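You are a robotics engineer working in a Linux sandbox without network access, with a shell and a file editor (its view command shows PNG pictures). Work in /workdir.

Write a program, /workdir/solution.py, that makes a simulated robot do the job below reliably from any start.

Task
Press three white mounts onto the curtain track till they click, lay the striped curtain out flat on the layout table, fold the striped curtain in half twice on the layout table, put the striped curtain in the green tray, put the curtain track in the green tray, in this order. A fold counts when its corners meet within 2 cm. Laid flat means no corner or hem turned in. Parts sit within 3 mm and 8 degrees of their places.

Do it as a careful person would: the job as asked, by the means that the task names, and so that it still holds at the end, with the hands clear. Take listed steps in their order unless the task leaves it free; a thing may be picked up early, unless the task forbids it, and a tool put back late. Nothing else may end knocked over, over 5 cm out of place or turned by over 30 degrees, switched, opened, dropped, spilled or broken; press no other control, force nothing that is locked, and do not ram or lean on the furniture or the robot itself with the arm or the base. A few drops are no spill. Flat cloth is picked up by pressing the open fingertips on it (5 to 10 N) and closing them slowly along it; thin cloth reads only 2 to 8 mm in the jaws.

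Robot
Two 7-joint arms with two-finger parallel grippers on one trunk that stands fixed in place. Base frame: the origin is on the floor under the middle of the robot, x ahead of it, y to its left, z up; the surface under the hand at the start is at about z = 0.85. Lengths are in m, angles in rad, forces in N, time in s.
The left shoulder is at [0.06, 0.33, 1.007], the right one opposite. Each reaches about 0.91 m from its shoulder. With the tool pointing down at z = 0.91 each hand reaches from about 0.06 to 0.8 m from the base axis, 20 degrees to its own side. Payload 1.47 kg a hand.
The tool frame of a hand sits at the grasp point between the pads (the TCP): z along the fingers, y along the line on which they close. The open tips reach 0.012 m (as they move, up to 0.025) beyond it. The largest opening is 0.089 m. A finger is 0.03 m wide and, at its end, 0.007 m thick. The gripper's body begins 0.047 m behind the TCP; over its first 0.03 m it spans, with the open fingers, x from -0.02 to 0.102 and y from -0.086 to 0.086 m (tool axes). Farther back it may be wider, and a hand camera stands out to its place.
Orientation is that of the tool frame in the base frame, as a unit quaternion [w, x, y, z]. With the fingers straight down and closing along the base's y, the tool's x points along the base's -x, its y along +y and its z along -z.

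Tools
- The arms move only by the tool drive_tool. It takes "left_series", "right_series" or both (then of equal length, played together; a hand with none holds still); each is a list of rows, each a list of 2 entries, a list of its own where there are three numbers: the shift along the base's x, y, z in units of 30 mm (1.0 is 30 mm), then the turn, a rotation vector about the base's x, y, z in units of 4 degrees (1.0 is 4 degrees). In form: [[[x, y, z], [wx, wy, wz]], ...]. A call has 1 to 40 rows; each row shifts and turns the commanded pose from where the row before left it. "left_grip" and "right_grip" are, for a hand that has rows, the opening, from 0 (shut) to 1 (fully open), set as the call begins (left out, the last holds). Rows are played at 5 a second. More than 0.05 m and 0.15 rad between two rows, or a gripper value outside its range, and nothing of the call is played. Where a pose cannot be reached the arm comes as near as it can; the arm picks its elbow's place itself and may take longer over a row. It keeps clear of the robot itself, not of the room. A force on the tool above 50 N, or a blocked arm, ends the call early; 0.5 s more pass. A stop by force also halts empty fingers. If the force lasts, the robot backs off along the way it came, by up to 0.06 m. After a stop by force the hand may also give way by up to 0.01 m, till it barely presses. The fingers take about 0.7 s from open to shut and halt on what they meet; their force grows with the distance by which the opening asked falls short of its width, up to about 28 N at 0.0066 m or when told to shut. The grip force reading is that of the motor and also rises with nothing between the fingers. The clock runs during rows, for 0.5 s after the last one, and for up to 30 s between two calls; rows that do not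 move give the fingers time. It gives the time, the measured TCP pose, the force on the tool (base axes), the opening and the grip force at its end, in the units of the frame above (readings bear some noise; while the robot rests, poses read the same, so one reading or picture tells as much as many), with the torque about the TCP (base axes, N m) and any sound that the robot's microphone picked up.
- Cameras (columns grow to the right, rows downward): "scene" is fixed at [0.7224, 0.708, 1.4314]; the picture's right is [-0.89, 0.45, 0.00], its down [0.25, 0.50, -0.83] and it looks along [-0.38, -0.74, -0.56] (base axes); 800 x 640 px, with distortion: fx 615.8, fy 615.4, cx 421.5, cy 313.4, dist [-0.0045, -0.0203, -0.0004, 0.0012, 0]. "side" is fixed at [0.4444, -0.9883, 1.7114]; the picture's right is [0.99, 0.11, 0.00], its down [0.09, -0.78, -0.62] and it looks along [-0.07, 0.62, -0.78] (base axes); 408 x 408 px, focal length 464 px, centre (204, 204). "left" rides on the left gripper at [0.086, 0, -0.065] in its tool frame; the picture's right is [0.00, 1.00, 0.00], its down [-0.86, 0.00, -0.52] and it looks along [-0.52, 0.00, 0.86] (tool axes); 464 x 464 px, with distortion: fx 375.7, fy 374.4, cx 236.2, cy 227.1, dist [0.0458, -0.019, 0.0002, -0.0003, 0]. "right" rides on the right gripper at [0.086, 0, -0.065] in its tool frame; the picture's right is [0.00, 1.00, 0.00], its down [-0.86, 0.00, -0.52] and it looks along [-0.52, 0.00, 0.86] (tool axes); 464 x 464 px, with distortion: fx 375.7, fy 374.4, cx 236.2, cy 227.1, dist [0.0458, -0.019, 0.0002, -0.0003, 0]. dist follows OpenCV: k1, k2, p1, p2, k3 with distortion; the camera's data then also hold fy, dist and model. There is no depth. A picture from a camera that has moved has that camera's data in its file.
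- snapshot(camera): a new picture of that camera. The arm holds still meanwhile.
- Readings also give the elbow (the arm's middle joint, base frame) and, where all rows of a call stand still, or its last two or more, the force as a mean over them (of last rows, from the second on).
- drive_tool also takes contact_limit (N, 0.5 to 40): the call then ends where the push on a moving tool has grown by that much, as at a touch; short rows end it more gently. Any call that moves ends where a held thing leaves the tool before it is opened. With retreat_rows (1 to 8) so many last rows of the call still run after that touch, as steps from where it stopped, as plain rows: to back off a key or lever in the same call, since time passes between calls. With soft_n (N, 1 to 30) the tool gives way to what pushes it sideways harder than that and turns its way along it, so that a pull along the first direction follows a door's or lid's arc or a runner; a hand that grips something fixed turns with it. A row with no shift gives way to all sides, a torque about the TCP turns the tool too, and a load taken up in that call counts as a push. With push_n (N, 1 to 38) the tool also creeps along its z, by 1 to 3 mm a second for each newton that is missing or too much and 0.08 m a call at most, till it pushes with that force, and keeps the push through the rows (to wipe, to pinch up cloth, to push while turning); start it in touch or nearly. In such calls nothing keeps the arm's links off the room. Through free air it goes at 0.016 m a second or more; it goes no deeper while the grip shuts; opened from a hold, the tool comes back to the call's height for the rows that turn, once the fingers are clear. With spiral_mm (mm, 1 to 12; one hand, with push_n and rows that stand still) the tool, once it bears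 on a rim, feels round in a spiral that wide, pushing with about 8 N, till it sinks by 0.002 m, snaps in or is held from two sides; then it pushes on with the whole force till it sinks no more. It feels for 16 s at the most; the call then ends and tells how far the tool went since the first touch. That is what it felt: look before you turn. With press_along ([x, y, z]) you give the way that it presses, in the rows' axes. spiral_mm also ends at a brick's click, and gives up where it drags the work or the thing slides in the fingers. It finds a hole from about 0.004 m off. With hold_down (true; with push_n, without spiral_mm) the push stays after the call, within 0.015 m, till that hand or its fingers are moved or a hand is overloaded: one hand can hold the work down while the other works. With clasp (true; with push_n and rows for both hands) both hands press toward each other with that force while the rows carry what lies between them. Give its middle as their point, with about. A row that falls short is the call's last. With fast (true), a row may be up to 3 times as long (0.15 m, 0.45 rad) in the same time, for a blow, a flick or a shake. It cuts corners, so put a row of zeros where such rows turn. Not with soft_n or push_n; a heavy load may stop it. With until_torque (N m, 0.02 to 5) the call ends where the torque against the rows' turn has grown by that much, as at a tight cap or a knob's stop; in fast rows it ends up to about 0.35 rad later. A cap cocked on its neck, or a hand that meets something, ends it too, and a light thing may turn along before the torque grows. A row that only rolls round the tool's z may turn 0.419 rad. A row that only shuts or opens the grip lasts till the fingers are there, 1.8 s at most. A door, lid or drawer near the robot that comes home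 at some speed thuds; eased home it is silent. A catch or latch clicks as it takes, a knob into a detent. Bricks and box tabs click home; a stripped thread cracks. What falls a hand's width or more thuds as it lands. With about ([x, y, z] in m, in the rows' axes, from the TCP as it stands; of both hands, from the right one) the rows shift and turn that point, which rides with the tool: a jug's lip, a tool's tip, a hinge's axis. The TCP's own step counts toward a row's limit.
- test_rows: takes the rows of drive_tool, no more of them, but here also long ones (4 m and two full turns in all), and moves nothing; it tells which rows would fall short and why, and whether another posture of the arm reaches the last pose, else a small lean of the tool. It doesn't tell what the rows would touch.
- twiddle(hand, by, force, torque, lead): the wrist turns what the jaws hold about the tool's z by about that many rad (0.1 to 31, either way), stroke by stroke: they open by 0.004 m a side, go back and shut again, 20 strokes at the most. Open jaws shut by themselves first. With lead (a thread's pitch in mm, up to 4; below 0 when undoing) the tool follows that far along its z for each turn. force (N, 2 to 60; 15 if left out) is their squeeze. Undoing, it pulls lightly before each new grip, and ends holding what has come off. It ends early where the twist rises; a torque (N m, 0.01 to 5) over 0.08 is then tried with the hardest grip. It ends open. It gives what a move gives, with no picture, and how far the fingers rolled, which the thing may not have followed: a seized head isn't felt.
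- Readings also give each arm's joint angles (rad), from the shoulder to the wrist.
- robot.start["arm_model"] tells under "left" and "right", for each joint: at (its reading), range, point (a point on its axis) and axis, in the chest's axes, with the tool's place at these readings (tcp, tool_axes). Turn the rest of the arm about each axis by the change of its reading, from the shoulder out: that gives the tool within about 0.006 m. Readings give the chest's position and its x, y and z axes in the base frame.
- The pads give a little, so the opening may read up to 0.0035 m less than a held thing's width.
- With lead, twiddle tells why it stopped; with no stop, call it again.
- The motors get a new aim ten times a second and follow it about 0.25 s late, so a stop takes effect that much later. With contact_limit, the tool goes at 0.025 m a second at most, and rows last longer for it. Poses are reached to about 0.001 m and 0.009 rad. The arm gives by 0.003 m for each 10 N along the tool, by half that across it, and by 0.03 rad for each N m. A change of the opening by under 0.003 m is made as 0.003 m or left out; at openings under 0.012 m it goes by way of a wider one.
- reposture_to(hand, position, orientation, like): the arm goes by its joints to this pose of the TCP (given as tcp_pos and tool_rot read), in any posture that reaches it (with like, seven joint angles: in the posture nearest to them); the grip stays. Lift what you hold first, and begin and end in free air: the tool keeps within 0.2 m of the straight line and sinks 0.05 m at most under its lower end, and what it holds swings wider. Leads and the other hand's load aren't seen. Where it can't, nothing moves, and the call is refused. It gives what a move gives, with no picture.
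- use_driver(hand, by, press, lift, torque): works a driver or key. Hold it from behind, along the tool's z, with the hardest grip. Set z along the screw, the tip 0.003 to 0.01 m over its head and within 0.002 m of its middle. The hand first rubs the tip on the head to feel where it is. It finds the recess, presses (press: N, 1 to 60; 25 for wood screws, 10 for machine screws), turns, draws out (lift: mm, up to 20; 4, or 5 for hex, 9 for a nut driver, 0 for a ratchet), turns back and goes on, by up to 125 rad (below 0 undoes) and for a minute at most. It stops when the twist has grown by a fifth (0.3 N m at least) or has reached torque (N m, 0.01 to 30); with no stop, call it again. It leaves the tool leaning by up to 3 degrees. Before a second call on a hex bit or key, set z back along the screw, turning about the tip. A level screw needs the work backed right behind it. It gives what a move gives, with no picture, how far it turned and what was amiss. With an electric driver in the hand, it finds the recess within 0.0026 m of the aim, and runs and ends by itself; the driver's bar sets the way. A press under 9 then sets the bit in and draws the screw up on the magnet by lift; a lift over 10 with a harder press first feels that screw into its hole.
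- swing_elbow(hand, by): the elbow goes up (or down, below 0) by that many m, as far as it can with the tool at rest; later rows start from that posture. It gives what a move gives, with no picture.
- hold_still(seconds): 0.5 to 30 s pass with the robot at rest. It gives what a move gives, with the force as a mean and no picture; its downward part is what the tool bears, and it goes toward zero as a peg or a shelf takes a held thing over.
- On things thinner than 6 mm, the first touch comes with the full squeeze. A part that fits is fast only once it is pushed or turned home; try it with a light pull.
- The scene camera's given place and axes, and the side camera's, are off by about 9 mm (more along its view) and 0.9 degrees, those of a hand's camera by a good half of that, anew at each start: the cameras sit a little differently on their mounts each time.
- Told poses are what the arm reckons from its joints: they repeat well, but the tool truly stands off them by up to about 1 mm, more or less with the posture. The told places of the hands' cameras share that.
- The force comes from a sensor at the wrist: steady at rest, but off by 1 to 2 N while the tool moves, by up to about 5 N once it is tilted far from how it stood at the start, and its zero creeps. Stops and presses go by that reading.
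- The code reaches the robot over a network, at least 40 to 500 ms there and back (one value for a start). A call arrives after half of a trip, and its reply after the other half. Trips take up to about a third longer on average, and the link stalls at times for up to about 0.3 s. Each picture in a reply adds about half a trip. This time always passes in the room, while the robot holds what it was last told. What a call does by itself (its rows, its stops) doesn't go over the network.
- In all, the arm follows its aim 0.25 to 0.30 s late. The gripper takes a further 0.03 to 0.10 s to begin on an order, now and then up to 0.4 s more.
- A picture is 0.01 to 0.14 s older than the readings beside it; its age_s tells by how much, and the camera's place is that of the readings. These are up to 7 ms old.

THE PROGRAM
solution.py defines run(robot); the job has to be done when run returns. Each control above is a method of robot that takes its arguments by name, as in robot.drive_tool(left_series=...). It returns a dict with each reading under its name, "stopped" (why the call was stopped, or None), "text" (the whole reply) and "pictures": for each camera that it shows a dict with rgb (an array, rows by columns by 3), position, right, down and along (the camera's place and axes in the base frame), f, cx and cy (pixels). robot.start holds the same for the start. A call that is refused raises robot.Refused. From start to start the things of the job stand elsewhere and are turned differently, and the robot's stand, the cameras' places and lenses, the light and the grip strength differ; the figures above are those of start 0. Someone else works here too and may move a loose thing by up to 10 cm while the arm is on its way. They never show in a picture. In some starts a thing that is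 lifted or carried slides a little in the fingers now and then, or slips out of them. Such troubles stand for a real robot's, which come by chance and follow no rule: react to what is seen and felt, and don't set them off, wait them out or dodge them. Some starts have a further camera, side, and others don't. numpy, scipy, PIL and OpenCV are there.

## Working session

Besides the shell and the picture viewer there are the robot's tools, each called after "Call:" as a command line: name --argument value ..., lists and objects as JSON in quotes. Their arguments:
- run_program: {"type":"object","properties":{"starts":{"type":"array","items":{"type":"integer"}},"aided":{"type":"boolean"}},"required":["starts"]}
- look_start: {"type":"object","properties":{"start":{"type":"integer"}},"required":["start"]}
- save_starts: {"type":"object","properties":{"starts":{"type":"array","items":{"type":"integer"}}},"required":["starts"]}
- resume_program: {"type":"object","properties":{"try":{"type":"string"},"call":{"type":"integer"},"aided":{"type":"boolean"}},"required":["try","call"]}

Start 0 reads:
clock: 0.0
left_tcp_pos: [0.3597, 0.1547, 1.1853]
left_tool_rot: [0.0, 0.0, 1.0, 0.0]
left_contact_force: [0.0, 0.0, 0.0]
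left_moment: [0.0, 0.0, 0.0]
left_grip_width: 0.0889
left_grip_force: 0.1
left_joint angles: [0.836, -0.372, -0.22, 1.765, -0.08, 1.74, -2.525]
left_elbow: [0.0291, 0.3808, 1.299]
right_tcp_pos: [0.3524, -0.171, 1.1555]
right_tool_rot: [0.0, 0.0, 1.0, -0.003]
right_contact_force: [0.0, 0.0, 0.0]
right_moment: [0.0, 0.0, 0.0]
right_grip_width: 0.0889
right_grip_force: 0.1
right_joint angles: [1.168, -0.508, -0.45, 1.911, -0.218, 1.696, -2.4]
right_elbow: [0.0409, -0.4321, 1.2859]
chest position: [0.0, 0.0001, 1.0069]
chest axes: [[1.0, 0.0, 0.0], [0.0, 1.0, 0.0], [0.0, 0.0, 1.0]]
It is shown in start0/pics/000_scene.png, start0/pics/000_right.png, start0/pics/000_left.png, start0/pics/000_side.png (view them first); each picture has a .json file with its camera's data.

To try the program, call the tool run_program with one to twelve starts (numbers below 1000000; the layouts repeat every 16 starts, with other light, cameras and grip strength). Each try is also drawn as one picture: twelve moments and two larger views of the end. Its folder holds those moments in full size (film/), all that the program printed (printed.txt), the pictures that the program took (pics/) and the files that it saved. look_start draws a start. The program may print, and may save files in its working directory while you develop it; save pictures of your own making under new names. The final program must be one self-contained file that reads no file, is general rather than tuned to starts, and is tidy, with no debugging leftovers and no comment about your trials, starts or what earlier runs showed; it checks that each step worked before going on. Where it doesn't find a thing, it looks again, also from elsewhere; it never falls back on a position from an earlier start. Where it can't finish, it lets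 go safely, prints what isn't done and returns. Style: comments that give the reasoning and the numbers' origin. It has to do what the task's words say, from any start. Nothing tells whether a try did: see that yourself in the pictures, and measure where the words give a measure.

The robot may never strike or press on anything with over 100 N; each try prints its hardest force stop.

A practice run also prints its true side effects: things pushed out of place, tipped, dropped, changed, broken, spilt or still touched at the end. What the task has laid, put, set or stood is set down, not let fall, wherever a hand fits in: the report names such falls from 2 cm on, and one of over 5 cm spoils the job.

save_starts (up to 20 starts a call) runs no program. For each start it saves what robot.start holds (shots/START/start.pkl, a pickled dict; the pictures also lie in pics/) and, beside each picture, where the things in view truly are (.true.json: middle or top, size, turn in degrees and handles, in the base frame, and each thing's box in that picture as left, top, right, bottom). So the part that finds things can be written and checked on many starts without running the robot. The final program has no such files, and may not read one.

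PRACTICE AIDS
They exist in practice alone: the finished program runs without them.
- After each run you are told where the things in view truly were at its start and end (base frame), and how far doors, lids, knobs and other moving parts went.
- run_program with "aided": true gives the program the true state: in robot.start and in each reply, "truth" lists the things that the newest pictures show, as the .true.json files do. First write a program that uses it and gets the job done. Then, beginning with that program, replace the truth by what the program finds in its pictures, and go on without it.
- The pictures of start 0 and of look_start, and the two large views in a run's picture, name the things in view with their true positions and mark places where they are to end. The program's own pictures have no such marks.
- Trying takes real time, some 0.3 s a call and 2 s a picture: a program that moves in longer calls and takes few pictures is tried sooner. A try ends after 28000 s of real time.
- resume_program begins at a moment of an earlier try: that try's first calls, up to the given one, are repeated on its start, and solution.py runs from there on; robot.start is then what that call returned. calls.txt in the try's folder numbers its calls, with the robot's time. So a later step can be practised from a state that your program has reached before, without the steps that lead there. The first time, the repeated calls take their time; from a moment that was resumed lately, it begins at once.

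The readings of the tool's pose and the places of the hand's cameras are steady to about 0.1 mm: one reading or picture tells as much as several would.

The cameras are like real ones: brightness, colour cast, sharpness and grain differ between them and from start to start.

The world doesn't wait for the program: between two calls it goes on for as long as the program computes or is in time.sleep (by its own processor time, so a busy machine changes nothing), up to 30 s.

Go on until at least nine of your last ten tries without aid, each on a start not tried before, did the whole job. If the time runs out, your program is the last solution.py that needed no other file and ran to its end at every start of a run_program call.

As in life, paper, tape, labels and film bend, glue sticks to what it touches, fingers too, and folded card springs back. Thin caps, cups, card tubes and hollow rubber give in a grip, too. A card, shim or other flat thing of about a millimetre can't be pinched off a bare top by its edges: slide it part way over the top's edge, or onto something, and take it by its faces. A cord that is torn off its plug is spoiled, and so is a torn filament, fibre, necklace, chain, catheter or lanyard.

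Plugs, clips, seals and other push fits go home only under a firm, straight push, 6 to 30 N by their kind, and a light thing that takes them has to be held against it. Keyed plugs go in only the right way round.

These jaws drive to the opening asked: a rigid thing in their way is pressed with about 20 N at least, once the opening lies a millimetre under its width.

```bash
cd /workdir; ls -laR . | head -50; nproc; free -g; python3 -c "import numpy, scipy, cv2, PIL; print(numpy.__version__, scipy.__version__, cv2.__version__, PIL.__version__)"; python3 --version; pip list 2>/dev/null
```

```text
.:
total 16
drwxr-xr-x  4 agent agent 4096 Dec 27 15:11 .
drwxr-xr-x 22 root  root  4096 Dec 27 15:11 ..
drwxr-xr-x  2 agent agent 4096 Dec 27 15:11 pics
drwxr-xr-x  3 agent agent 4096 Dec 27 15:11 start0

./pics:
total 8
drwxr-xr-x 2 agent agent 4096 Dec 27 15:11 .
drwxr-xr-x 4 agent agent 4096 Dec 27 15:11 ..

./start0:
total 12
drwxr-xr-x 3 agent agent 4096 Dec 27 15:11 .
drwxr-xr-x 4 agent agent 4096 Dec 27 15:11 ..
drwxr-xr-x 2 agent agent 4096 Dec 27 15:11 pics

./start0/pics:
total 1488
drwxr-xr-x 2 agent agent   4096 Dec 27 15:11 .
drwxr-xr-x 3 agent agent   4096 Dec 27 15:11 ..
-rw-r--r-- 1 agent agent    271 Jan  1  1970 000_left.json
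-rw-r--r-- 1 agent agent 288765 Jan  1  1970 000_left.png
-rw-r--r-- 1 agent agent    271 Jan  1  1970 000_right.json
-rw-r--r-- 1 agent agent 246228 Jan  1  1970 000_right.png
-rw-r--r-- 1 agent agent    276 Jan  1  1970 000_scene.json
-rw-r--r-- 1 agent agent 697485 Jan  1  1970 000_scene.png
-rw-r--r-- 1 agent agent    197 Jan  1  1970 000_side.json
-rw-r--r-- 1 agent agent 256226 Jan  1  1970 000_side.png
2
               total        used        free      shared  buff/cache   available
Mem:               3           0           3           0           0           3
Swap:              0           0           0
2.3.5 1.16.1 4.12.0 12.3.0
Python 3.13.15
```

View /workdir/start0/pics/000_scene.png

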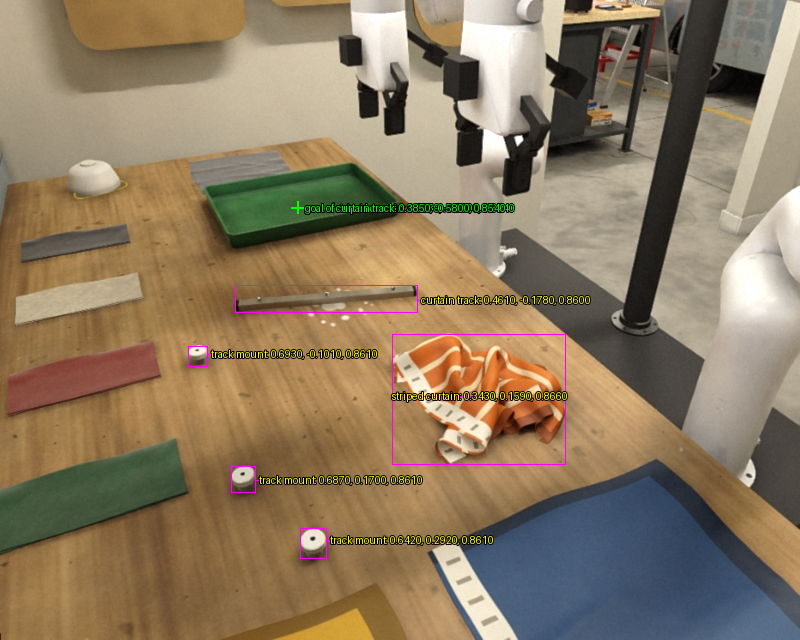

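View /workdir/start0/pics/000_right.png

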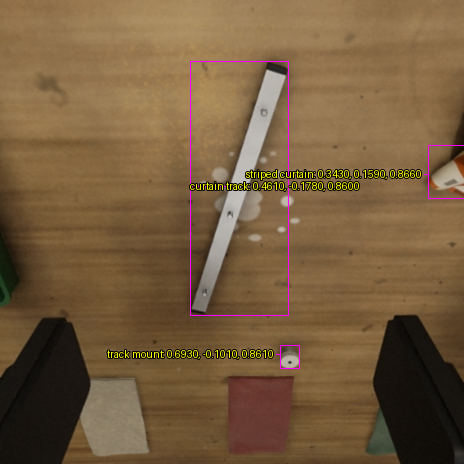

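View /workdir/start0/pics/000_left.png

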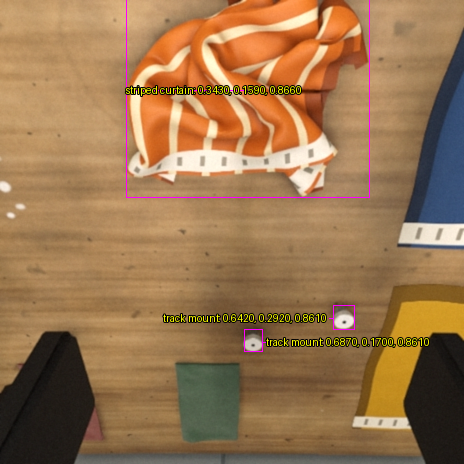

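View /workdir/start0/pics/000_side.png

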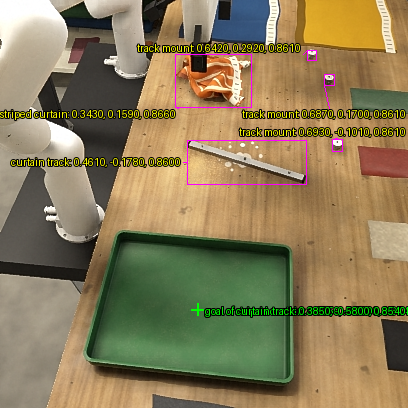

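Call:
save_starts --starts '[0,1,2,3,4,5,6,7,8,9,10,11,12,13,14,15]'

```text
shots/0: start.pkl, pics/000_scene.true.json, pics/000_right.true.json, pics/000_left.true.json, pics/000_side.true.json
shots/1: start.pkl, pics/000_scene.true.json, pics/000_right.true.json, pics/000_left.true.json, pics/000_side.true.json
shots/2: start.pkl, pics/000_scene.true.json, pics/000_right.true.json, pics/000_left.true.json, pics/000_side.true.json
shots/3: start.pkl, pics/000_scene.true.json, pics/000_right.true.json, pics/000_left.true.json, pics/000_side.true.json
shots/4: start.pkl, pics/000_scene.true.json, pics/000_right.true.json, pics/000_left.true.json, pics/000_side.true.json
shots/5: start.pkl, pics/000_scene.true.json, pics/000_right.true.json, pics/000_left.true.json, pics/000_side.true.json
shots/6: start.pkl, pics/000_scene.true.json, pics/000_right.true.json, pics/000_left.true.json, pics/000_side.true.json
shots/7: start.pkl, pics/000_scene.true.json, pics/000_right.true.json, pics/000_left.true.json, pics/000_side.true.json
shots/8: start.pkl, pics/000_scene.true.json, pics/000_right.true.json, pics/000_left.true.json, pics/000_side.true.json
shots/9: start.pkl, pics/000_scene.true.json, pics/000_right.true.json, pics/000_left.true.json, pics/000_side.true.json
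shots/10: start.pkl, pics/000_scene.true.json, pics/000_right.true.json, pics/000_left.true.json, pics/000_side.true.json
shots/11: start.pkl, pics/000_scene.true.json, pics/000_right.true.json, pics/000_left.true.json, pics/000_side.true.json
shots/12: start.pkl, pics/000_scene.true.json, pics/000_right.true.json, pics/000_left.true.json, pics/000_side.true.json
shots/13: start.pkl, pics/000_scene.true.json, pics/000_right.true.json, pics/000_left.true.json, pics/000_side.true.json
shots/14: start.pkl, pics/000_scene.true.json, pics/000_right.true.json, pics/000_left.true.json, pics/000_side.true.json
shots/15: start.pkl, pics/000_scene.true.json, pics/000_right.true.json, pics/000_left.true.json, pics/000_side.true.json
```

```bash
cd /workdir; cat start0/pics/*.json; ls -R shots | head -40
```

```text
{"position": [0.2733, 0.1553, 1.2504], "right": [0.0026, 1.0, 0.0], "down": [0.8558, -0.0022, 0.5173], "along": [0.5173, -0.0013, -0.8558], "f": 375.7, "cx": 236.2, "cy": 227.1, "fy": 374.4, "dist": [0.0458, -0.019, 0.0002, -0.0003, 0], "model": "radial", "age_s": 0.056}{"position": [0.2672, -0.1702, 1.2206], "right": [0.0023, 1.0, -0.0048], "down": [0.856, 0.0006, 0.517], "along": [0.517, -0.0053, -0.856], "f": 375.7, "cx": 236.2, "cy": 227.1, "fy": 374.4, "dist": [0.0458, -0.019, 0.0002, -0.0003, 0], "model": "radial", "age_s": 0.027}{"position": [0.7224, 0.708, 1.4314], "right": [-0.8912, 0.4535, 0.0], "down": [0.2524, 0.496, -0.8308], "along": [-0.3768, -0.7405, -0.5565], "f": 615.8, "cx": 421.5, "cy": 313.4, "fy": 615.4, "dist": [-0.0045, -0.0203, -0.0004, 0.0012, 0], "model": "radial", "age_s": 0.038}{"position": [0.4444, -0.9883, 1.7114], "right": [0.9938, 0.1112, 0.0], "down": [0.087, -0.7776, -0.6227], "along": [-0.0692, 0.6189, -0.7824], "f": 464.3, "cx": 204.0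, "cy": 204.0, "age_s": 0.029}shots:
0
1
10
11
12
13
14
15
2
3
4
5
6
7
8
9

shots/0:
pics
start.pkl

shots/0/pics:
000_left.json
000_left.png
000_left.true.json
000_right.json
000_right.png
000_right.true.json
000_scene.json
000_scene.png
000_scene.true.json
000_side.json
000_side.png
000_side.true.json

shots/1:
pics
start.pkl
```

```bash
cd /workdir; cat shots/0/pics/000_scene.true.json; echo; python3 -c "
import pickle, numpy as np
d=pickle.load(open('shots/0/start.pkl','rb'))
for k,v in d.items():
    if k=='pictures':
        for c,p in v.items():
            print(c,{kk:(vv.shape if kk=='rgb' else vv) for kk,vv in p.items()})
    else: print(k,v)
"
mkdir -p view
python3 -c "
from PIL import Image
for cam,sz in (('scene',(500,400)),('left',(464,464)),('right',(464,464)),('side',(408,408))):
    W=Image.new('RGB',(sz[0]*4,sz[1]*4))
    for i in range(16):
        im=Image.open(f'shots/{i}/pics/000_{cam}.png').resize(sz)
        W.paste(im,((i%4)*sz[0],(i//4)*sz[1]))
    W.save(f'view/all_{cam}.png')
"
```

```text
{"time_s": 0.0, "things": [{"name": "curtain track", "centre": [0.461, -0.178, 0.86], "size": [0.312, 0.019, 0.02], "yaw": -17.0, "tilt": 0, "foot_top_z": [0.85, 0.87], "box": [235, 285, 417, 312]}, {"name": "track mount", "centre": [0.642, 0.292, 0.861], "size": [0.026, 0.026, 0.022], "yaw": -148.0, "tilt": 0, "foot_top_z": [0.85, 0.872], "box": [300, 528, 326, 558]}, {"name": "track mount", "centre": [0.693, -0.101, 0.861], "size": [0.026, 0.026, 0.022], "yaw": -2.0, "tilt": 0, "foot_top_z": [0.85, 0.872], "box": [188, 346, 207, 366]}, {"name": "track mount", "centre": [0.687, 0.17, 0.861], "size": [0.026, 0.026, 0.022], "yaw": -55.0, "tilt": 0, "foot_top_z": [0.85, 0.872], "box": [231, 466, 255, 492]}, {"name": "striped curtain", "centre": [0.343, 0.159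, 0.866], "corners": [[0.291, 0.258, 0.859], [0.237, 0.146, 0.857], [0.43, 0.03, 0.862], [0.456, 0.247, 0.851]], "top_z": 0.907, "own_corners": [[0.33, 0.263, 0.851], [0.237, 0.146, 0.857], [0.45, 0.076, 0.851], [0.456, 0.247, 0.851]], "lies_open": 0.25, "box": [392, 334, 565, 464]}, {"name": "layout table", "top": [0.44, -0.2, 0.85], "size": [1.0, 0.52], "yaw": -90.0}, {"name": "green tray", "top": [0.385, -0.58, 0.854], "size": [0.268, 0.358], "yaw": -90.0}]}
stopped None
text clock: 0.0
left_tcp_pos: [0.3597, 0.1547, 1.1853]
left_tool_rot: [0.0, 0.0, 1.0, 0.0]
left_contact_force: [0.0, 0.0, 0.0]
left_moment: [0.0, 0.0, 0.0]
left_grip_width: 0.0889
left_grip_force: 0.1
left_joint angles: [0.836, -0.372, -0.22, 1.765, -0.08, 1.74, -2.525]
left_elbow: [0.0291, 0.3808, 1.299]
right_tcp_pos: [0.3524, -0.171, 1.1555]
right_tool_rot: [0.0, 0.0, 1.0, -0.003]
right_contact_force: [0.0, 0.0, 0.0]
right_moment: [0.0, 0.0, 0.0]
right_grip_width: 0.0889
right_grip_force: 0.1
right_joint angles: [1.168, -0.508, -0.45, 1.911, -0.218, 1.696, -2.4]
right_elbow: [0.0409, -0.4321, 1.2859]
chest position: [0.0, 0.0001, 1.0069]
chest axes: [[1.0, 0.0, 0.0], [0.0, 1.0, 0.0], [0.0, 0.0, 1.0]]
clock 0.0
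left_tcp_pos [0.3597, 0.1547, 1.1853]
left_tool_rot [0.0, 0.0, 1.0, 0.0]
left_contact_force [0.0, 0.0, 0.0]
left_moment [0.0, 0.0, 0.0]
left_grip_width 0.0889
left_grip_force 0.1
left_joint angles [0.836, -0.372, -0.22, 1.765, -0.08, 1.74, -2.525]
left_elbow [0.0291, 0.3808, 1.299]
right_tcp_pos [0.3524, -0.171, 1.1555]
right_tool_rot [0.0, 0.0, 1.0, -0.003]
right_contact_force [0.0, 0.0, 0.0]
right_moment [0.0, 0.0, 0.0]
right_grip_width 0.0889
right_grip_force 0.1
right_joint angles [1.168, -0.508, -0.45, 1.911, -0.218, 1.696, -2.4]
right_elbow [0.0409, -0.4321, 1.2859]
chest position [0.0, 0.0001, 1.0069]
chest axes [[1.0, 0.0, 0.0], [0.0, 1.0, 0.0], [0.0, 0.0, 1.0]]
scene {'position': array([0.7224, 0.708 , 1.4314]), 'right': array([-0.8912,  0.4535,  0.    ]), 'down': array([ 0.2524,  0.496 , -0.8308]), 'along': array([-0.3768, -0.7405, -0.5565]), 'f': 615.8, 'cx': 421.5, 'cy': 313.4, 'fy': 615.4, 'dist': array([-0.0045, -0.0203, -0.0004,  0.0012,  0.    ]), 'model': 'radial', 'age_s': 0.038, 'rgb': (640, 800, 3)}
right {'position': array([ 0.2672, -0.1702,  1.2206]), 'right': array([ 0.0023,  1.    , -0.0048]), 'down': array([8.56e-01, 6.00e-04, 5.17e-01]), 'along': array([ 0.517 , -0.0053, -0.856 ]), 'f': 375.7, 'cx': 236.2, 'cy': 227.1, 'fy': 374.4, 'dist': array([ 0.0458, -0.019 ,  0.0002, -0.0003,  0.    ]), 'model': 'radial', 'age_s': 0.027, 'rgb': (464, 464, 3)}
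left {'position': array([0.2733, 0.1553, 1.2504]), 'right': array([0.0026, 1.    , 0.    ]), 'down': array([ 0.8558, -0.0022,  0.5173]), 'along': array([ 0.5173, -0.0013, -0.8558]), 'f': 375.7, 'cx': 236.2, 'cy': 227.1, 'fy': 374.4, 'dist': array([ 0.0458, -0.019 ,  0.0002, -0.0003,  0.    ]), 'model': 'radial', 'age_s': 0.056, 'rgb': (464, 464, 3)}
side {'position': array([ 0.4444, -0.9883,  1.7114]), 'right': array([0.9938, 0.1112, 0.    ]), 'down': array([ 0.087 , -0.7776, -0.6227]), 'along': array([-0.0692,  0.6189, -0.7824]), 'f': 464.3, 'cx': 204.0, 'cy': 204.0, 'age_s': 0.029, 'rgb': (408, 408, 3)}
arm_model {'left': {'at': [0.83549, -0.37176, -0.22009, 1.76523, -0.08063, 1.73974, -2.52567], 'range': [[-3.05433, 3.05433], [-2.02458, 2.05949], [-3.05433, 3.05433], [-0.05236, 3.15905], [-3.05433, 3.05433], [-1.65806, 3.10669], [-3.05433, 3.05433]], 'point': [[0.06, 0.33, 0.0], [0.06, 0.33, 0.0], [-0.0114, 0.409, 0.273], [0.0291, 0.3812, 0.2916], [0.2976, 0.1986, 0.4253], [0.2976, 0.1986, 0.4253], [0.3596, 0.1547, 0.3282]], 'axis': [[0.0, 0.0, -1.0], [0.7417, 0.6708, 0.0], [0.2437, -0.2695, -0.9317], [0.5874, 0.8054, -0.0793], [-0.8043, 0.5701, -0.1679], [0.5782, 0.8159, 0.0001], [0.0001, -0.0002, 1.0]], 'slides': [False, False, False, False, False, False, False], 'tcp': [0.3596, 0.1547, 0.1784], 'tool_axes': [[-1.0, 0.0006, 0.0001], [0.0006, 1.0, 0.0002], [-0.0001, 0.0002, -1.0]]}, 'right': {'at': [1.16745, -0.50841, -0.45064, 1.91131, -0.21852, 1.69629, -2.40053], 'range': [[-3.05433, 3.05433], [-2.02458, 2.05949], [-3.05433, 3.05433], [-0.05236, 3.15905], [-3.05433, 3.05433], [-1.65806, 3.10669], [-3.05433, 3.05433]], 'point': [[0.06, -0.33, 0.0], [0.06, -0.33, 0.0], [0.004, -0.4612, 0.2559], [0.0413, -0.4322, 0.2789], [0.2964, -0.2211, 0.3957], [0.2964, -0.2211,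 0.3957], [0.3525, -0.1703, 0.2984]], 'axis': [[0.0, 0.0, 1.0], [-0.9198, 0.3924, 0.0], [-0.191, -0.4478, 0.8735], [-0.6787, 0.7031, 0.212], [0.7322, 0.6702, 0.1214], [-0.6749, 0.7379, -0.0033], [-0.0005, -0.005, -1.0]], 'slides': [False, False, False, False, False, False, False], 'tcp': [0.3524, -0.171, 0.1486], 'tool_axes': [[-1.0, 0.0003, 0.0005], [0.0003, 1.0, -0.005], [-0.0005, -0.005, -1.0]]}}
```

View /workdir/view/all_scene.png

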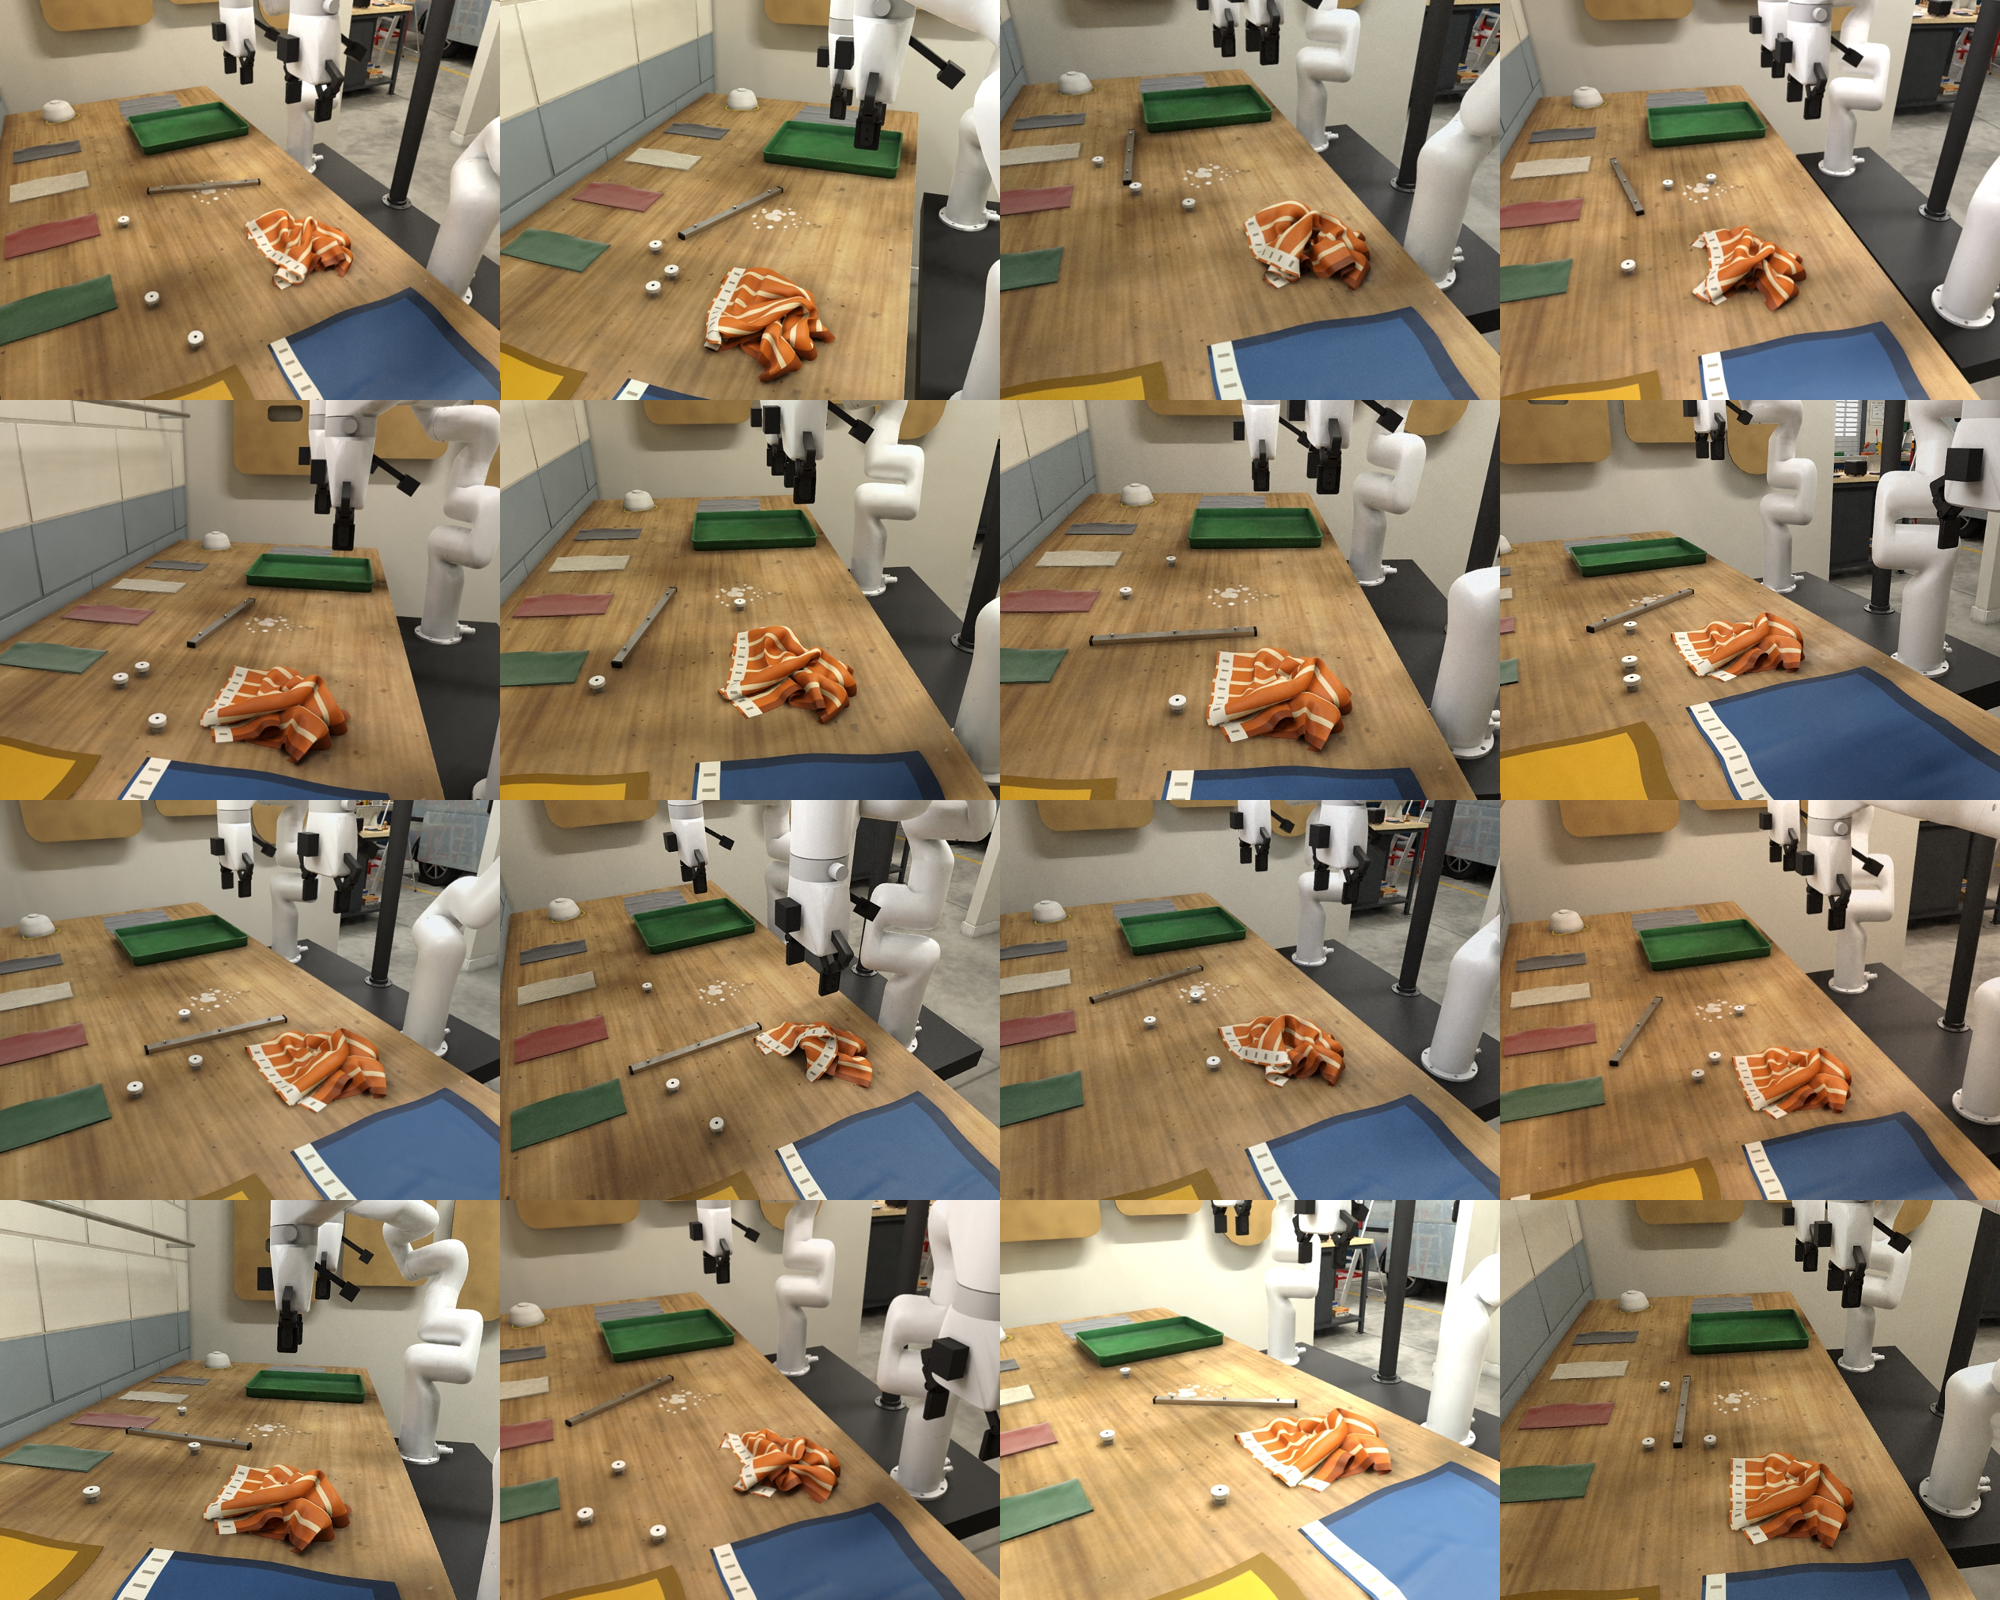

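View /workdir/view/all_left.png

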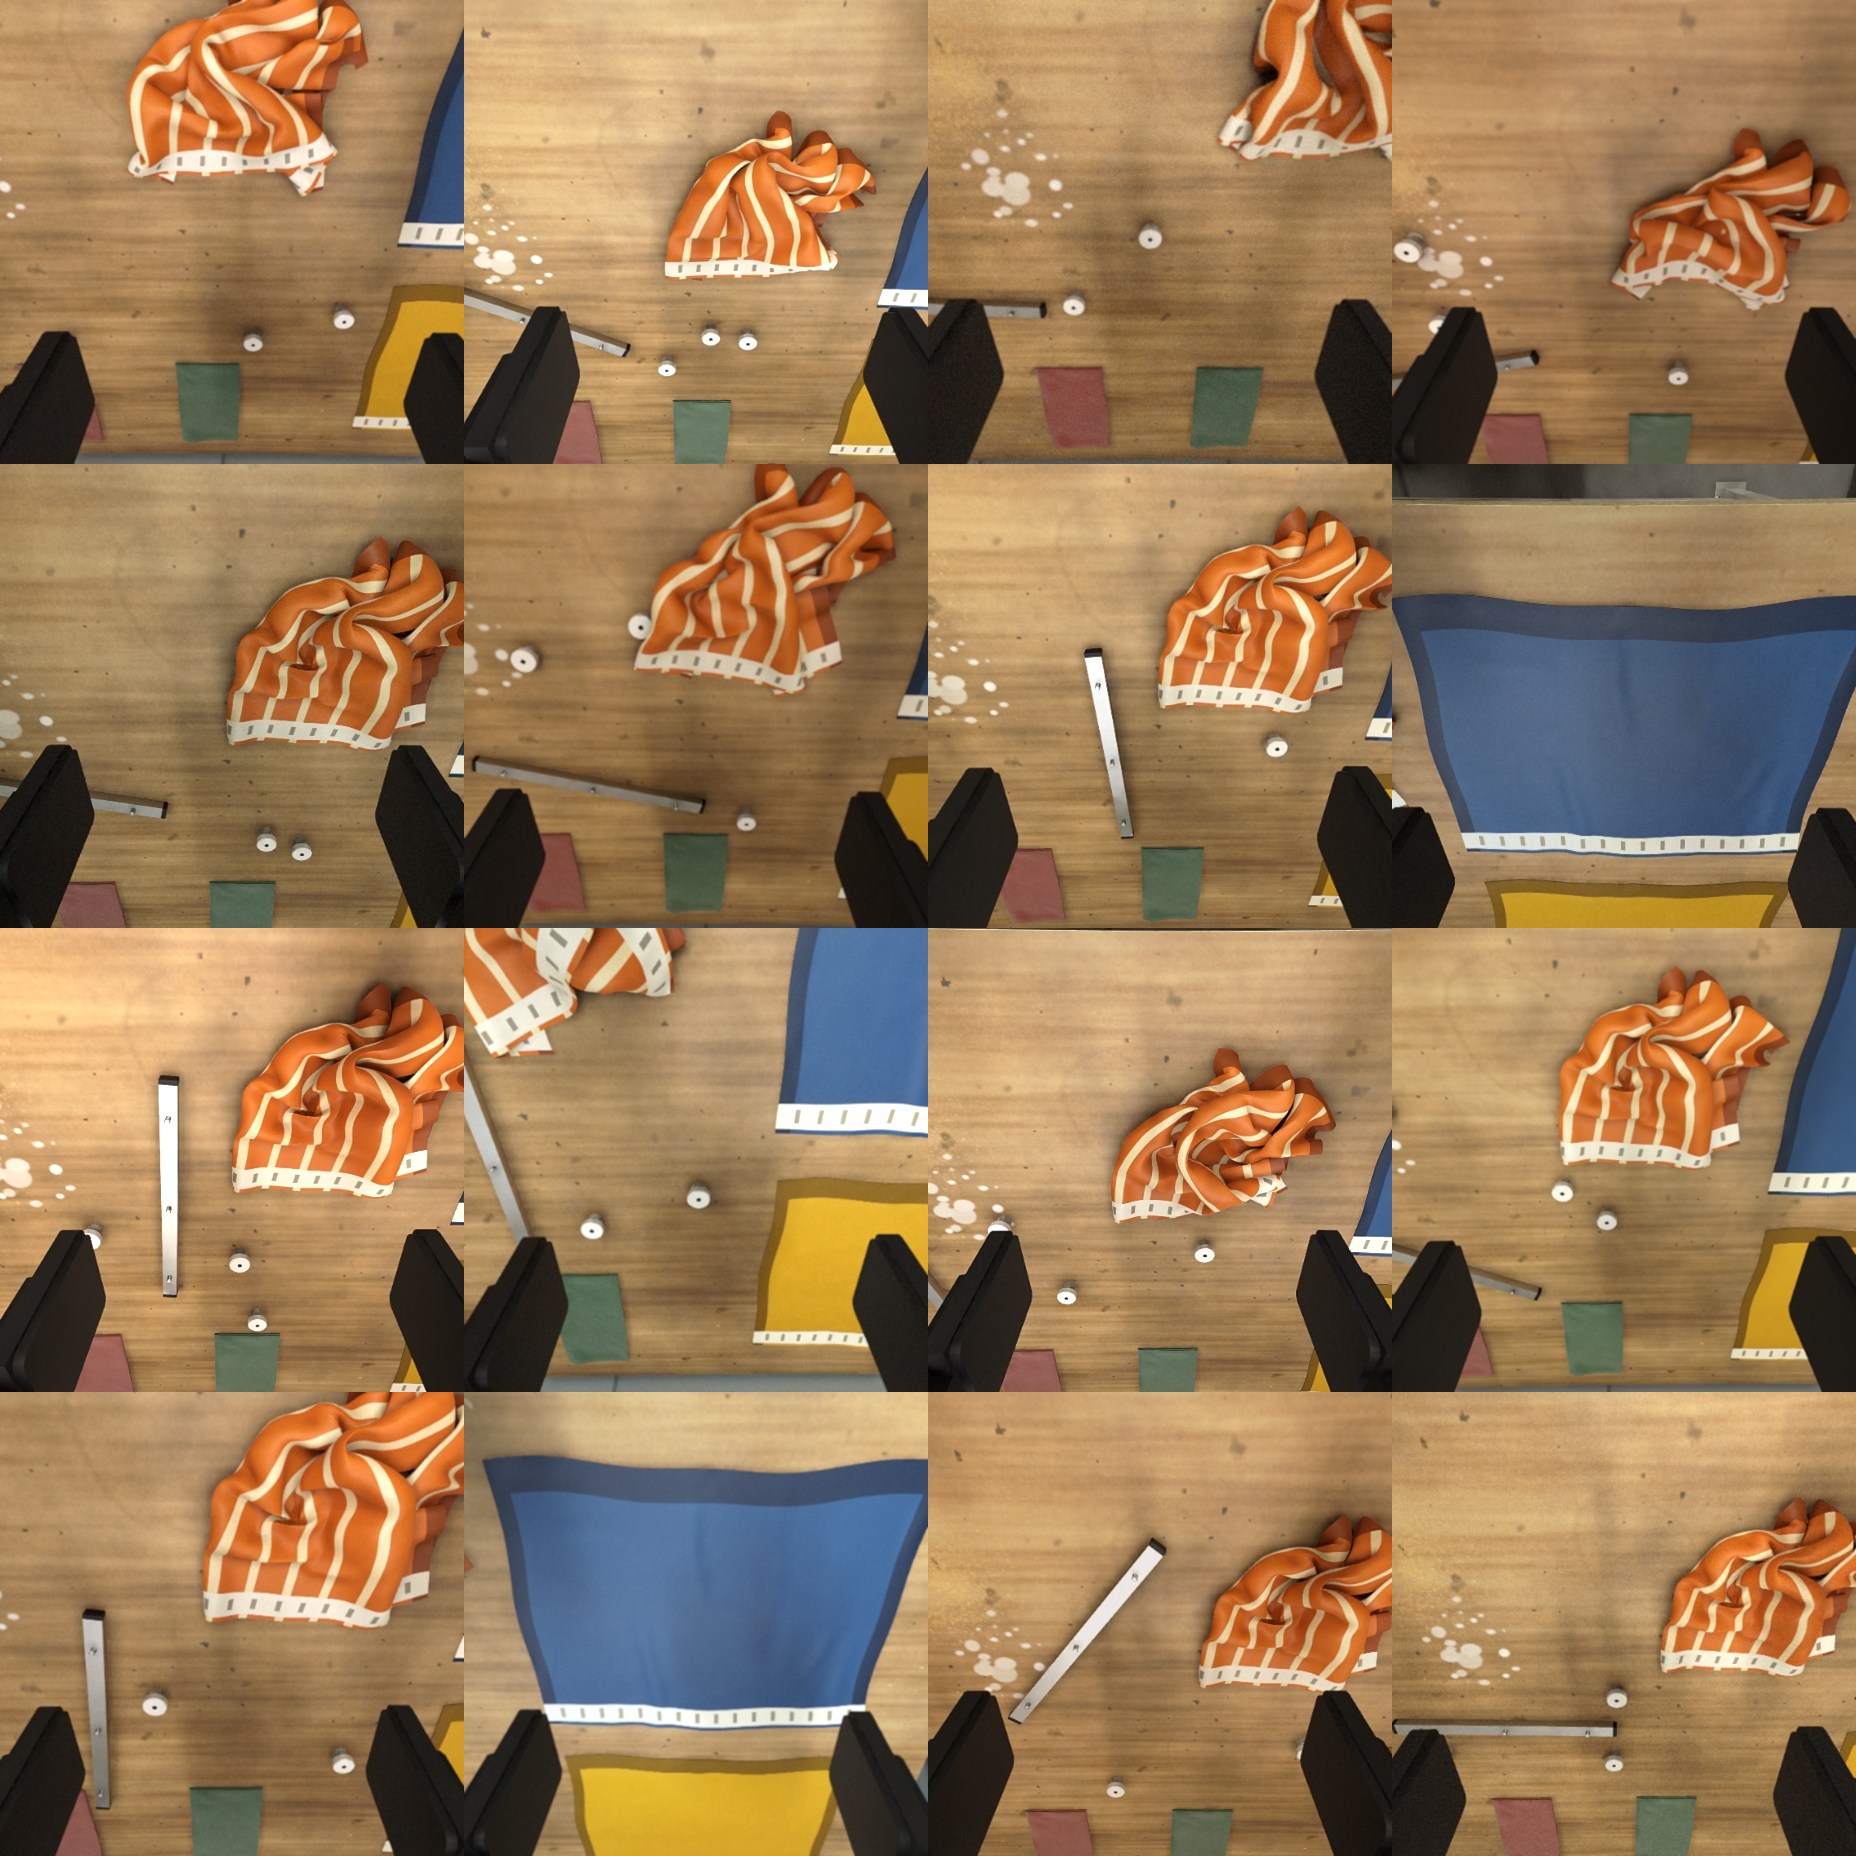

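```bash
cd /workdir; python3 -c "
import json,pickle,numpy as np
for i in range(16):
    d=pickle.load(open(f'shots/{i}/start.pkl','rb'))
    T={}
    print('==',i, d['left_tcp_pos'],d['right_tcp_pos'],d['chest position'], d['pictures']['scene']['position'], d['pictures']['scene']['f'],d['pictures']['left']['f'], list(d['pictures']))
    for t in json.load(open(f'shots/{i}/pics/000_scene.true.json'))['things']:
        t.pop('box',None)
        if t['name']=='track mount': print('   m',t['centre'],end='')
        elif t['name']=='curtain track': print('   track',t['centre'],t['yaw'],t['size'],end='')
        elif t['name']=='striped curtain': print('\n   cur',t['centre'],t['own_corners'],t['top_z'],t['lies_open'])
        else: print('  ',t['name'],t['top'],t['size'],t['yaw'],end='')
    print()
"
```

```text
== 0 [0.3597, 0.1547, 1.1853] [0.3524, -0.171, 1.1555] [0.0, 0.0001, 1.0069] [0.7224 0.708  1.4314] 615.8 375.7 ['scene', 'right', 'left', 'side']
   track [0.461, -0.178, 0.86] -17.0 [0.312, 0.019, 0.02]   m [0.642, 0.292, 0.861]   m [0.693, -0.101, 0.861]   m [0.687, 0.17, 0.861]
   cur [0.343, 0.159, 0.866] [[0.33, 0.263, 0.851], [0.237, 0.146, 0.857], [0.45, 0.076, 0.851], [0.456, 0.247, 0.851]] 0.907 0.25
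   layout table [0.44, -0.2, 0.85] [1.0, 0.52] -90.0   green tray [0.385, -0.58, 0.854] [0.268, 0.358] -90.0
== 1 [0.2979, 0.2539, 1.1814] [0.3833, -0.0807, 1.104] [0.0001, -0.0, 1.007] [0.2573 0.908  1.4109] 770.4 375.7 ['scene', 'right', 'left', 'side']
   track [0.598, 0.0, 0.86] -118.0 [0.312, 0.019, 0.02]   m [0.696, 0.197, 0.861]   m [0.638, 0.317, 0.861]   m [0.628, 0.263, 0.861]
   cur [0.42, 0.329, 0.865] [[0.405, 0.436, 0.851], [0.309, 0.327, 0.851], [0.538, 0.25, 0.851], [0.475, 0.412, 0.854]] 0.909 0.27
   layout table [0.49, -0.05, 0.85] [1.0, 0.52] -90.0   green tray [0.435, -0.43, 0.854] [0.268, 0.358] -90.0Traceback (most recent call last):
  File "<string>", line 12, in <module>
    else: print('  ',t['name'],t['top'],t['size'],t['yaw'],end='')
                               ~^^^^^^^
KeyError: 'top'
```

```bash
cd /workdir; python3 -c "
import json,pickle,numpy as np
for i in range(16):
    d=pickle.load(open(f'shots/{i}/start.pkl','rb'))
    T={}
    print('==',i, d['left_tcp_pos'],d['right_tcp_pos'], d['pictures']['scene']['position'], d['pictures']['scene']['f'],d['pictures']['left']['f'], len(d['pictures']))
    for t in json.load(open(f'shots/{i}/pics/000_scene.true.json'))['things']:
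        t.pop('box',None)
        if t['name']=='track mount': print(' m',t['centre'][:2],end='')
        elif t['name']=='curtain track': print(' track',t['centre'][:2],t['yaw'],end='')
        elif t['name']=='striped curtain': print('\n   cur',t['centre'],t['own_corners'],t['top_z'])
        elif 'top' in t: print('  ',t['name'],t['top'],t['yaw'],end='')
        else: print('  ',t if i<4 else t['name'],end='')
    print()
"
```

```text
== 0 [0.3597, 0.1547, 1.1853] [0.3524, -0.171, 1.1555] [0.7224 0.708  1.4314] 615.8 375.7 4
 track [0.461, -0.178] -17.0 m [0.642, 0.292] m [0.693, -0.101] m [0.687, 0.17]
   cur [0.343, 0.159, 0.866] [[0.33, 0.263, 0.851], [0.237, 0.146, 0.857], [0.45, 0.076, 0.851], [0.456, 0.247, 0.851]] 0.907
   layout table [0.44, -0.2, 0.85] -90.0   green tray [0.385, -0.58, 0.854] -90.0
== 1 [0.2979, 0.2539, 1.1814] [0.3833, -0.0807, 1.104] [0.2573 0.908  1.4109] 770.4 375.7 4
 track [0.598, 0.0] -118.0 m [0.696, 0.197] m [0.638, 0.317] m [0.628, 0.263]
   cur [0.42, 0.329, 0.865] [[0.405, 0.436, 0.851], [0.309, 0.327, 0.851], [0.538, 0.25, 0.851], [0.475, 0.412, 0.854]] 0.909
   layout table [0.49, -0.05, 0.85] -90.0   green tray [0.435, -0.43, 0.854] -90.0   {'name': 'kit tray', 'centre': [0.435, -0.43, 0.867], 'size': [0.28, 0.37, 0.035], 'yaw': -90.0, 'tilt': 0, 'foot_top_z': [0.85, 0.885]}
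== 2 [0.3601, 0.1537, 1.1675] [0.3751, -0.1138, 1.12] [0.5747 0.9203 1.3626] 712.3 375.7 4
 track [0.623, -0.159] 87.0 m [0.613, 0.039] m [0.697, -0.12] m [0.51, 0.138]
   cur [0.315, 0.329, 0.869] [[0.294, 0.44, 0.851], [0.204, 0.316, 0.852], [0.415, 0.228, 0.851], [0.408, 0.413, 0.851]] 0.914
   layout table [0.44, -0.05, 0.85] -90.0   green tray [0.385, -0.43, 0.854] -90.0   {'name': 'kit tray', 'centre': [0.385, -0.43, 0.867], 'size': [0.28, 0.37, 0.035], 'yaw': -90.0, 'tilt': 0, 'foot_top_z': [0.85, 0.885]}
== 3 [0.3759, 0.1094, 1.1443] [0.3571, -0.1606, 1.1437] [0.655  0.8137 1.3965] 655.1 375.7 4
 track [0.748, -0.176] -77.0 m [0.738, 0.171] m [0.525, -0.139] m [0.64, -0.133]
   cur [0.504, 0.218, 0.866] [[0.503, 0.311, 0.851], [0.395, 0.213, 0.851], [0.615, 0.116, 0.851], [0.593, 0.3, 0.851]] 0.906
   layout table [0.54, -0.15, 0.85] -90.0   green tray [0.485, -0.53, 0.854] -90.0
== 4 [0.3413, 0.192, 1.1157] [0.3867, -0.0617, 1.1319] [0.3381 0.9143 1.2529] 723.4 375.7 4
 track [0.606, -0.048] 77.0 m [0.706, 0.279] m [0.688, 0.232] m [0.594, 0.386]
   cur [0.42, 0.305, 0.865] [[0.398, 0.416, 0.851], [0.312, 0.309, 0.858], [0.529, 0.245, 0.851], [0.506, 0.399, 0.851]] 0.911
   layout table [0.49, -0.1, 0.85] -90.0   green tray [0.435, -0.48, 0.854] -90.0
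== 5 [0.3601, 0.1533, 1.1702] [0.3564, -0.1607, 1.1424] [0.4835 0.8351 1.3423] 708.3 375.7 4
 track [0.646, 0.013] 75.0 m [0.45, -0.033] m [0.704, 0.223] m [0.41, 0.095]
   cur [0.372, 0.22, 0.865] [[0.35, 0.332, 0.851], [0.257, 0.21, 0.851], [0.481, 0.146, 0.851], [0.459, 0.316, 0.851]] 0.903
   layout table [0.44, -0.15, 0.85] -90.0   green tray [0.385, -0.53, 0.854] -90.0
== 6 [0.3101, 0.2387, 1.1709] [0.3881, -0.0555, 1.0988] [0.4473 0.9444 1.3311] 758.8 375.7 4
 track [0.559, 0.172] -176.0 m [0.532, 0.379] m [0.684, -0.001] m [0.606, -0.179]
   cur [0.37, 0.355, 0.865] [[0.348, 0.466, 0.851], [0.262, 0.359, 0.858], [0.479, 0.295, 0.851], [0.456, 0.449, 0.851]] 0.911
   layout table [0.44, -0.05, 0.85] -90.0   green tray [0.385, -0.43, 0.854] -90.0   kit tray
== 7 [0.307, 0.6452, 1.0967] [0.3849, -0.0714, 1.1882] [0.8169 1.0711 1.2383] 789.1 375.7 4
 track [0.58, 0.003] -150.0 m [0.679, 0.287] m [0.641, 0.124] m [0.691, 0.358]
   cur [0.47, 0.305, 0.865] [[0.448, 0.416, 0.851], [0.362, 0.309, 0.858], [0.579, 0.245, 0.851], [0.556, 0.399, 0.851]] 0.911
   layout table [0.54, -0.1, 0.85] -90.0   green tray [0.485, -0.48, 0.854] -90.0   van curtain
== 8 [0.3599, 0.2916, 1.1372] [0.3905, -0.0305, 1.0979] [0.8302 0.9257 1.3396] 672.4 375.7 4
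 track [0.549, 0.208] -5.0 m [0.752, 0.315] m [0.633, 0.29] m [0.592, 0.111]
   cur [0.42, 0.405, 0.865] [[0.398, 0.516, 0.851], [0.312, 0.409, 0.858], [0.529, 0.345, 0.851], [0.506, 0.499, 0.851]] 0.911
   layout table [0.49, 0.0, 0.85] -90.0   green tray [0.435, -0.38, 0.854] -90.0   kit tray
== 9 [0.4325, 0.4677, 1.1438] [0.4618, -0.0292, 1.1377] [0.7247 0.9022 1.4536] 624.7 375.7 4
 track [0.569, 0.241] 2.0 m [0.608, 0.463] m [0.654, 0.336] m [0.622, -0.045]
   cur [0.33, 0.374, 0.871] [[0.318, 0.487, 0.851], [0.221, 0.371, 0.851], [0.447, 0.327, 0.851], [0.392, 0.444, 0.851]] 0.922
   layout table [0.44, 0.0, 0.85] -90.0   green tray [0.385, -0.38, 0.854] -90.0   van curtain
== 10 [0.3409, 0.193, 1.1532] [0.3673, -0.1379, 1.1451] [0.8036 0.8404 1.3627] 653.6 375.7 4
 track [0.658, -0.145] -166.0 m [0.698, 0.057] m [0.616, 0.248] m [0.574, -0.012]
   cur [0.457, 0.256, 0.868] [[0.441, 0.374, 0.851], [0.349, 0.249, 0.851], [0.572, 0.192, 0.851], [0.522, 0.348, 0.851]] 0.917
   layout table [0.54, -0.1, 0.85] -90.0   green tray [0.485, -0.48, 0.854] -90.0
== 11 [0.4098, 0.2135, 1.1881] [0.3488, -0.1782, 1.1958] [0.8339 1.1085 1.5151] 890.2 375.7 4
 track [0.751, -0.066] 63.0 m [0.614, 0.13] m [0.503, -0.06] m [0.663, 0.184]
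   cur [0.47, 0.255, 0.865] [[0.448, 0.366, 0.851], [0.362, 0.259, 0.858], [0.579, 0.195, 0.851], [0.556, 0.349, 0.851]] 0.911
   layout table [0.54, -0.15, 0.85] -90.0   green tray [0.485, -0.53, 0.854] -90.0
== 12 [0.3767, 0.1071, 1.1065] [0.335, -0.2032, 1.1801] [0.3035 0.7981 1.1942] 657.6 375.7 4
 track [0.624, -0.045] 172.0 m [0.581, 0.025] m [0.701, -0.223] m [0.68, 0.247]
   cur [0.37, 0.205, 0.865] [[0.348, 0.316, 0.851], [0.262, 0.209, 0.858], [0.479, 0.145, 0.851], [0.456, 0.299, 0.851]] 0.911
   layout table [0.44, -0.2, 0.85] -90.0   green tray [0.385, -0.58, 0.854] -90.0
== 13 [0.3123, 0.6409, 1.1271] [0.376, -0.1106, 1.1435] [0.7377 1.0194 1.4502] 793.6 375.7 4
 track [0.63, -0.111] 27.0 m [0.654, 0.393] m [0.686, 0.185] m [0.76, 0.304]
   cur [0.378, 0.294, 0.868] [[0.379, 0.395, 0.851], [0.265, 0.29, 0.851], [0.478, 0.177, 0.851], [0.447, 0.368, 0.851]] 0.909
   layout table [0.49, -0.1, 0.85] -90.0   green tray [0.435, -0.48, 0.854] -90.0   van curtain
== 14 [0.3446, 0.1869, 1.1497] [0.3806, -0.0912, 1.1952] [0.941  0.8717 1.253 ] 727.8 375.7 4
 track [0.514, 0.087] 142.0 m [0.774, 0.117] m [0.689, 0.384] m [0.637, -0.196]
   cur [0.47, 0.355, 0.865] [[0.448, 0.466, 0.851], [0.362, 0.359, 0.858], [0.579, 0.295, 0.851], [0.556, 0.449, 0.851]] 0.911
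   layout table [0.54, -0.05, 0.85] -90.0   green tray [0.485, -0.43, 0.854] -90.0
== 15 [0.3096, 0.2402, 1.1786] [0.3175, -0.0393, 1.1691] [0.5407 0.9766 1.3964] 693.4 375.7 4
 track [0.63, 0.068] -92.0 m [0.695, 0.218] m [0.566, 0.225] m [0.678, -0.032]
   cur [0.42, 0.405, 0.865] [[0.398, 0.516, 0.851], [0.312, 0.409, 0.858], [0.529, 0.345, 0.851], [0.506, 0.499, 0.851]] 0.911
   layout table [0.49, 0.0, 0.85] -90.0   green tray [0.435, -0.38, 0.854] -90.0
```

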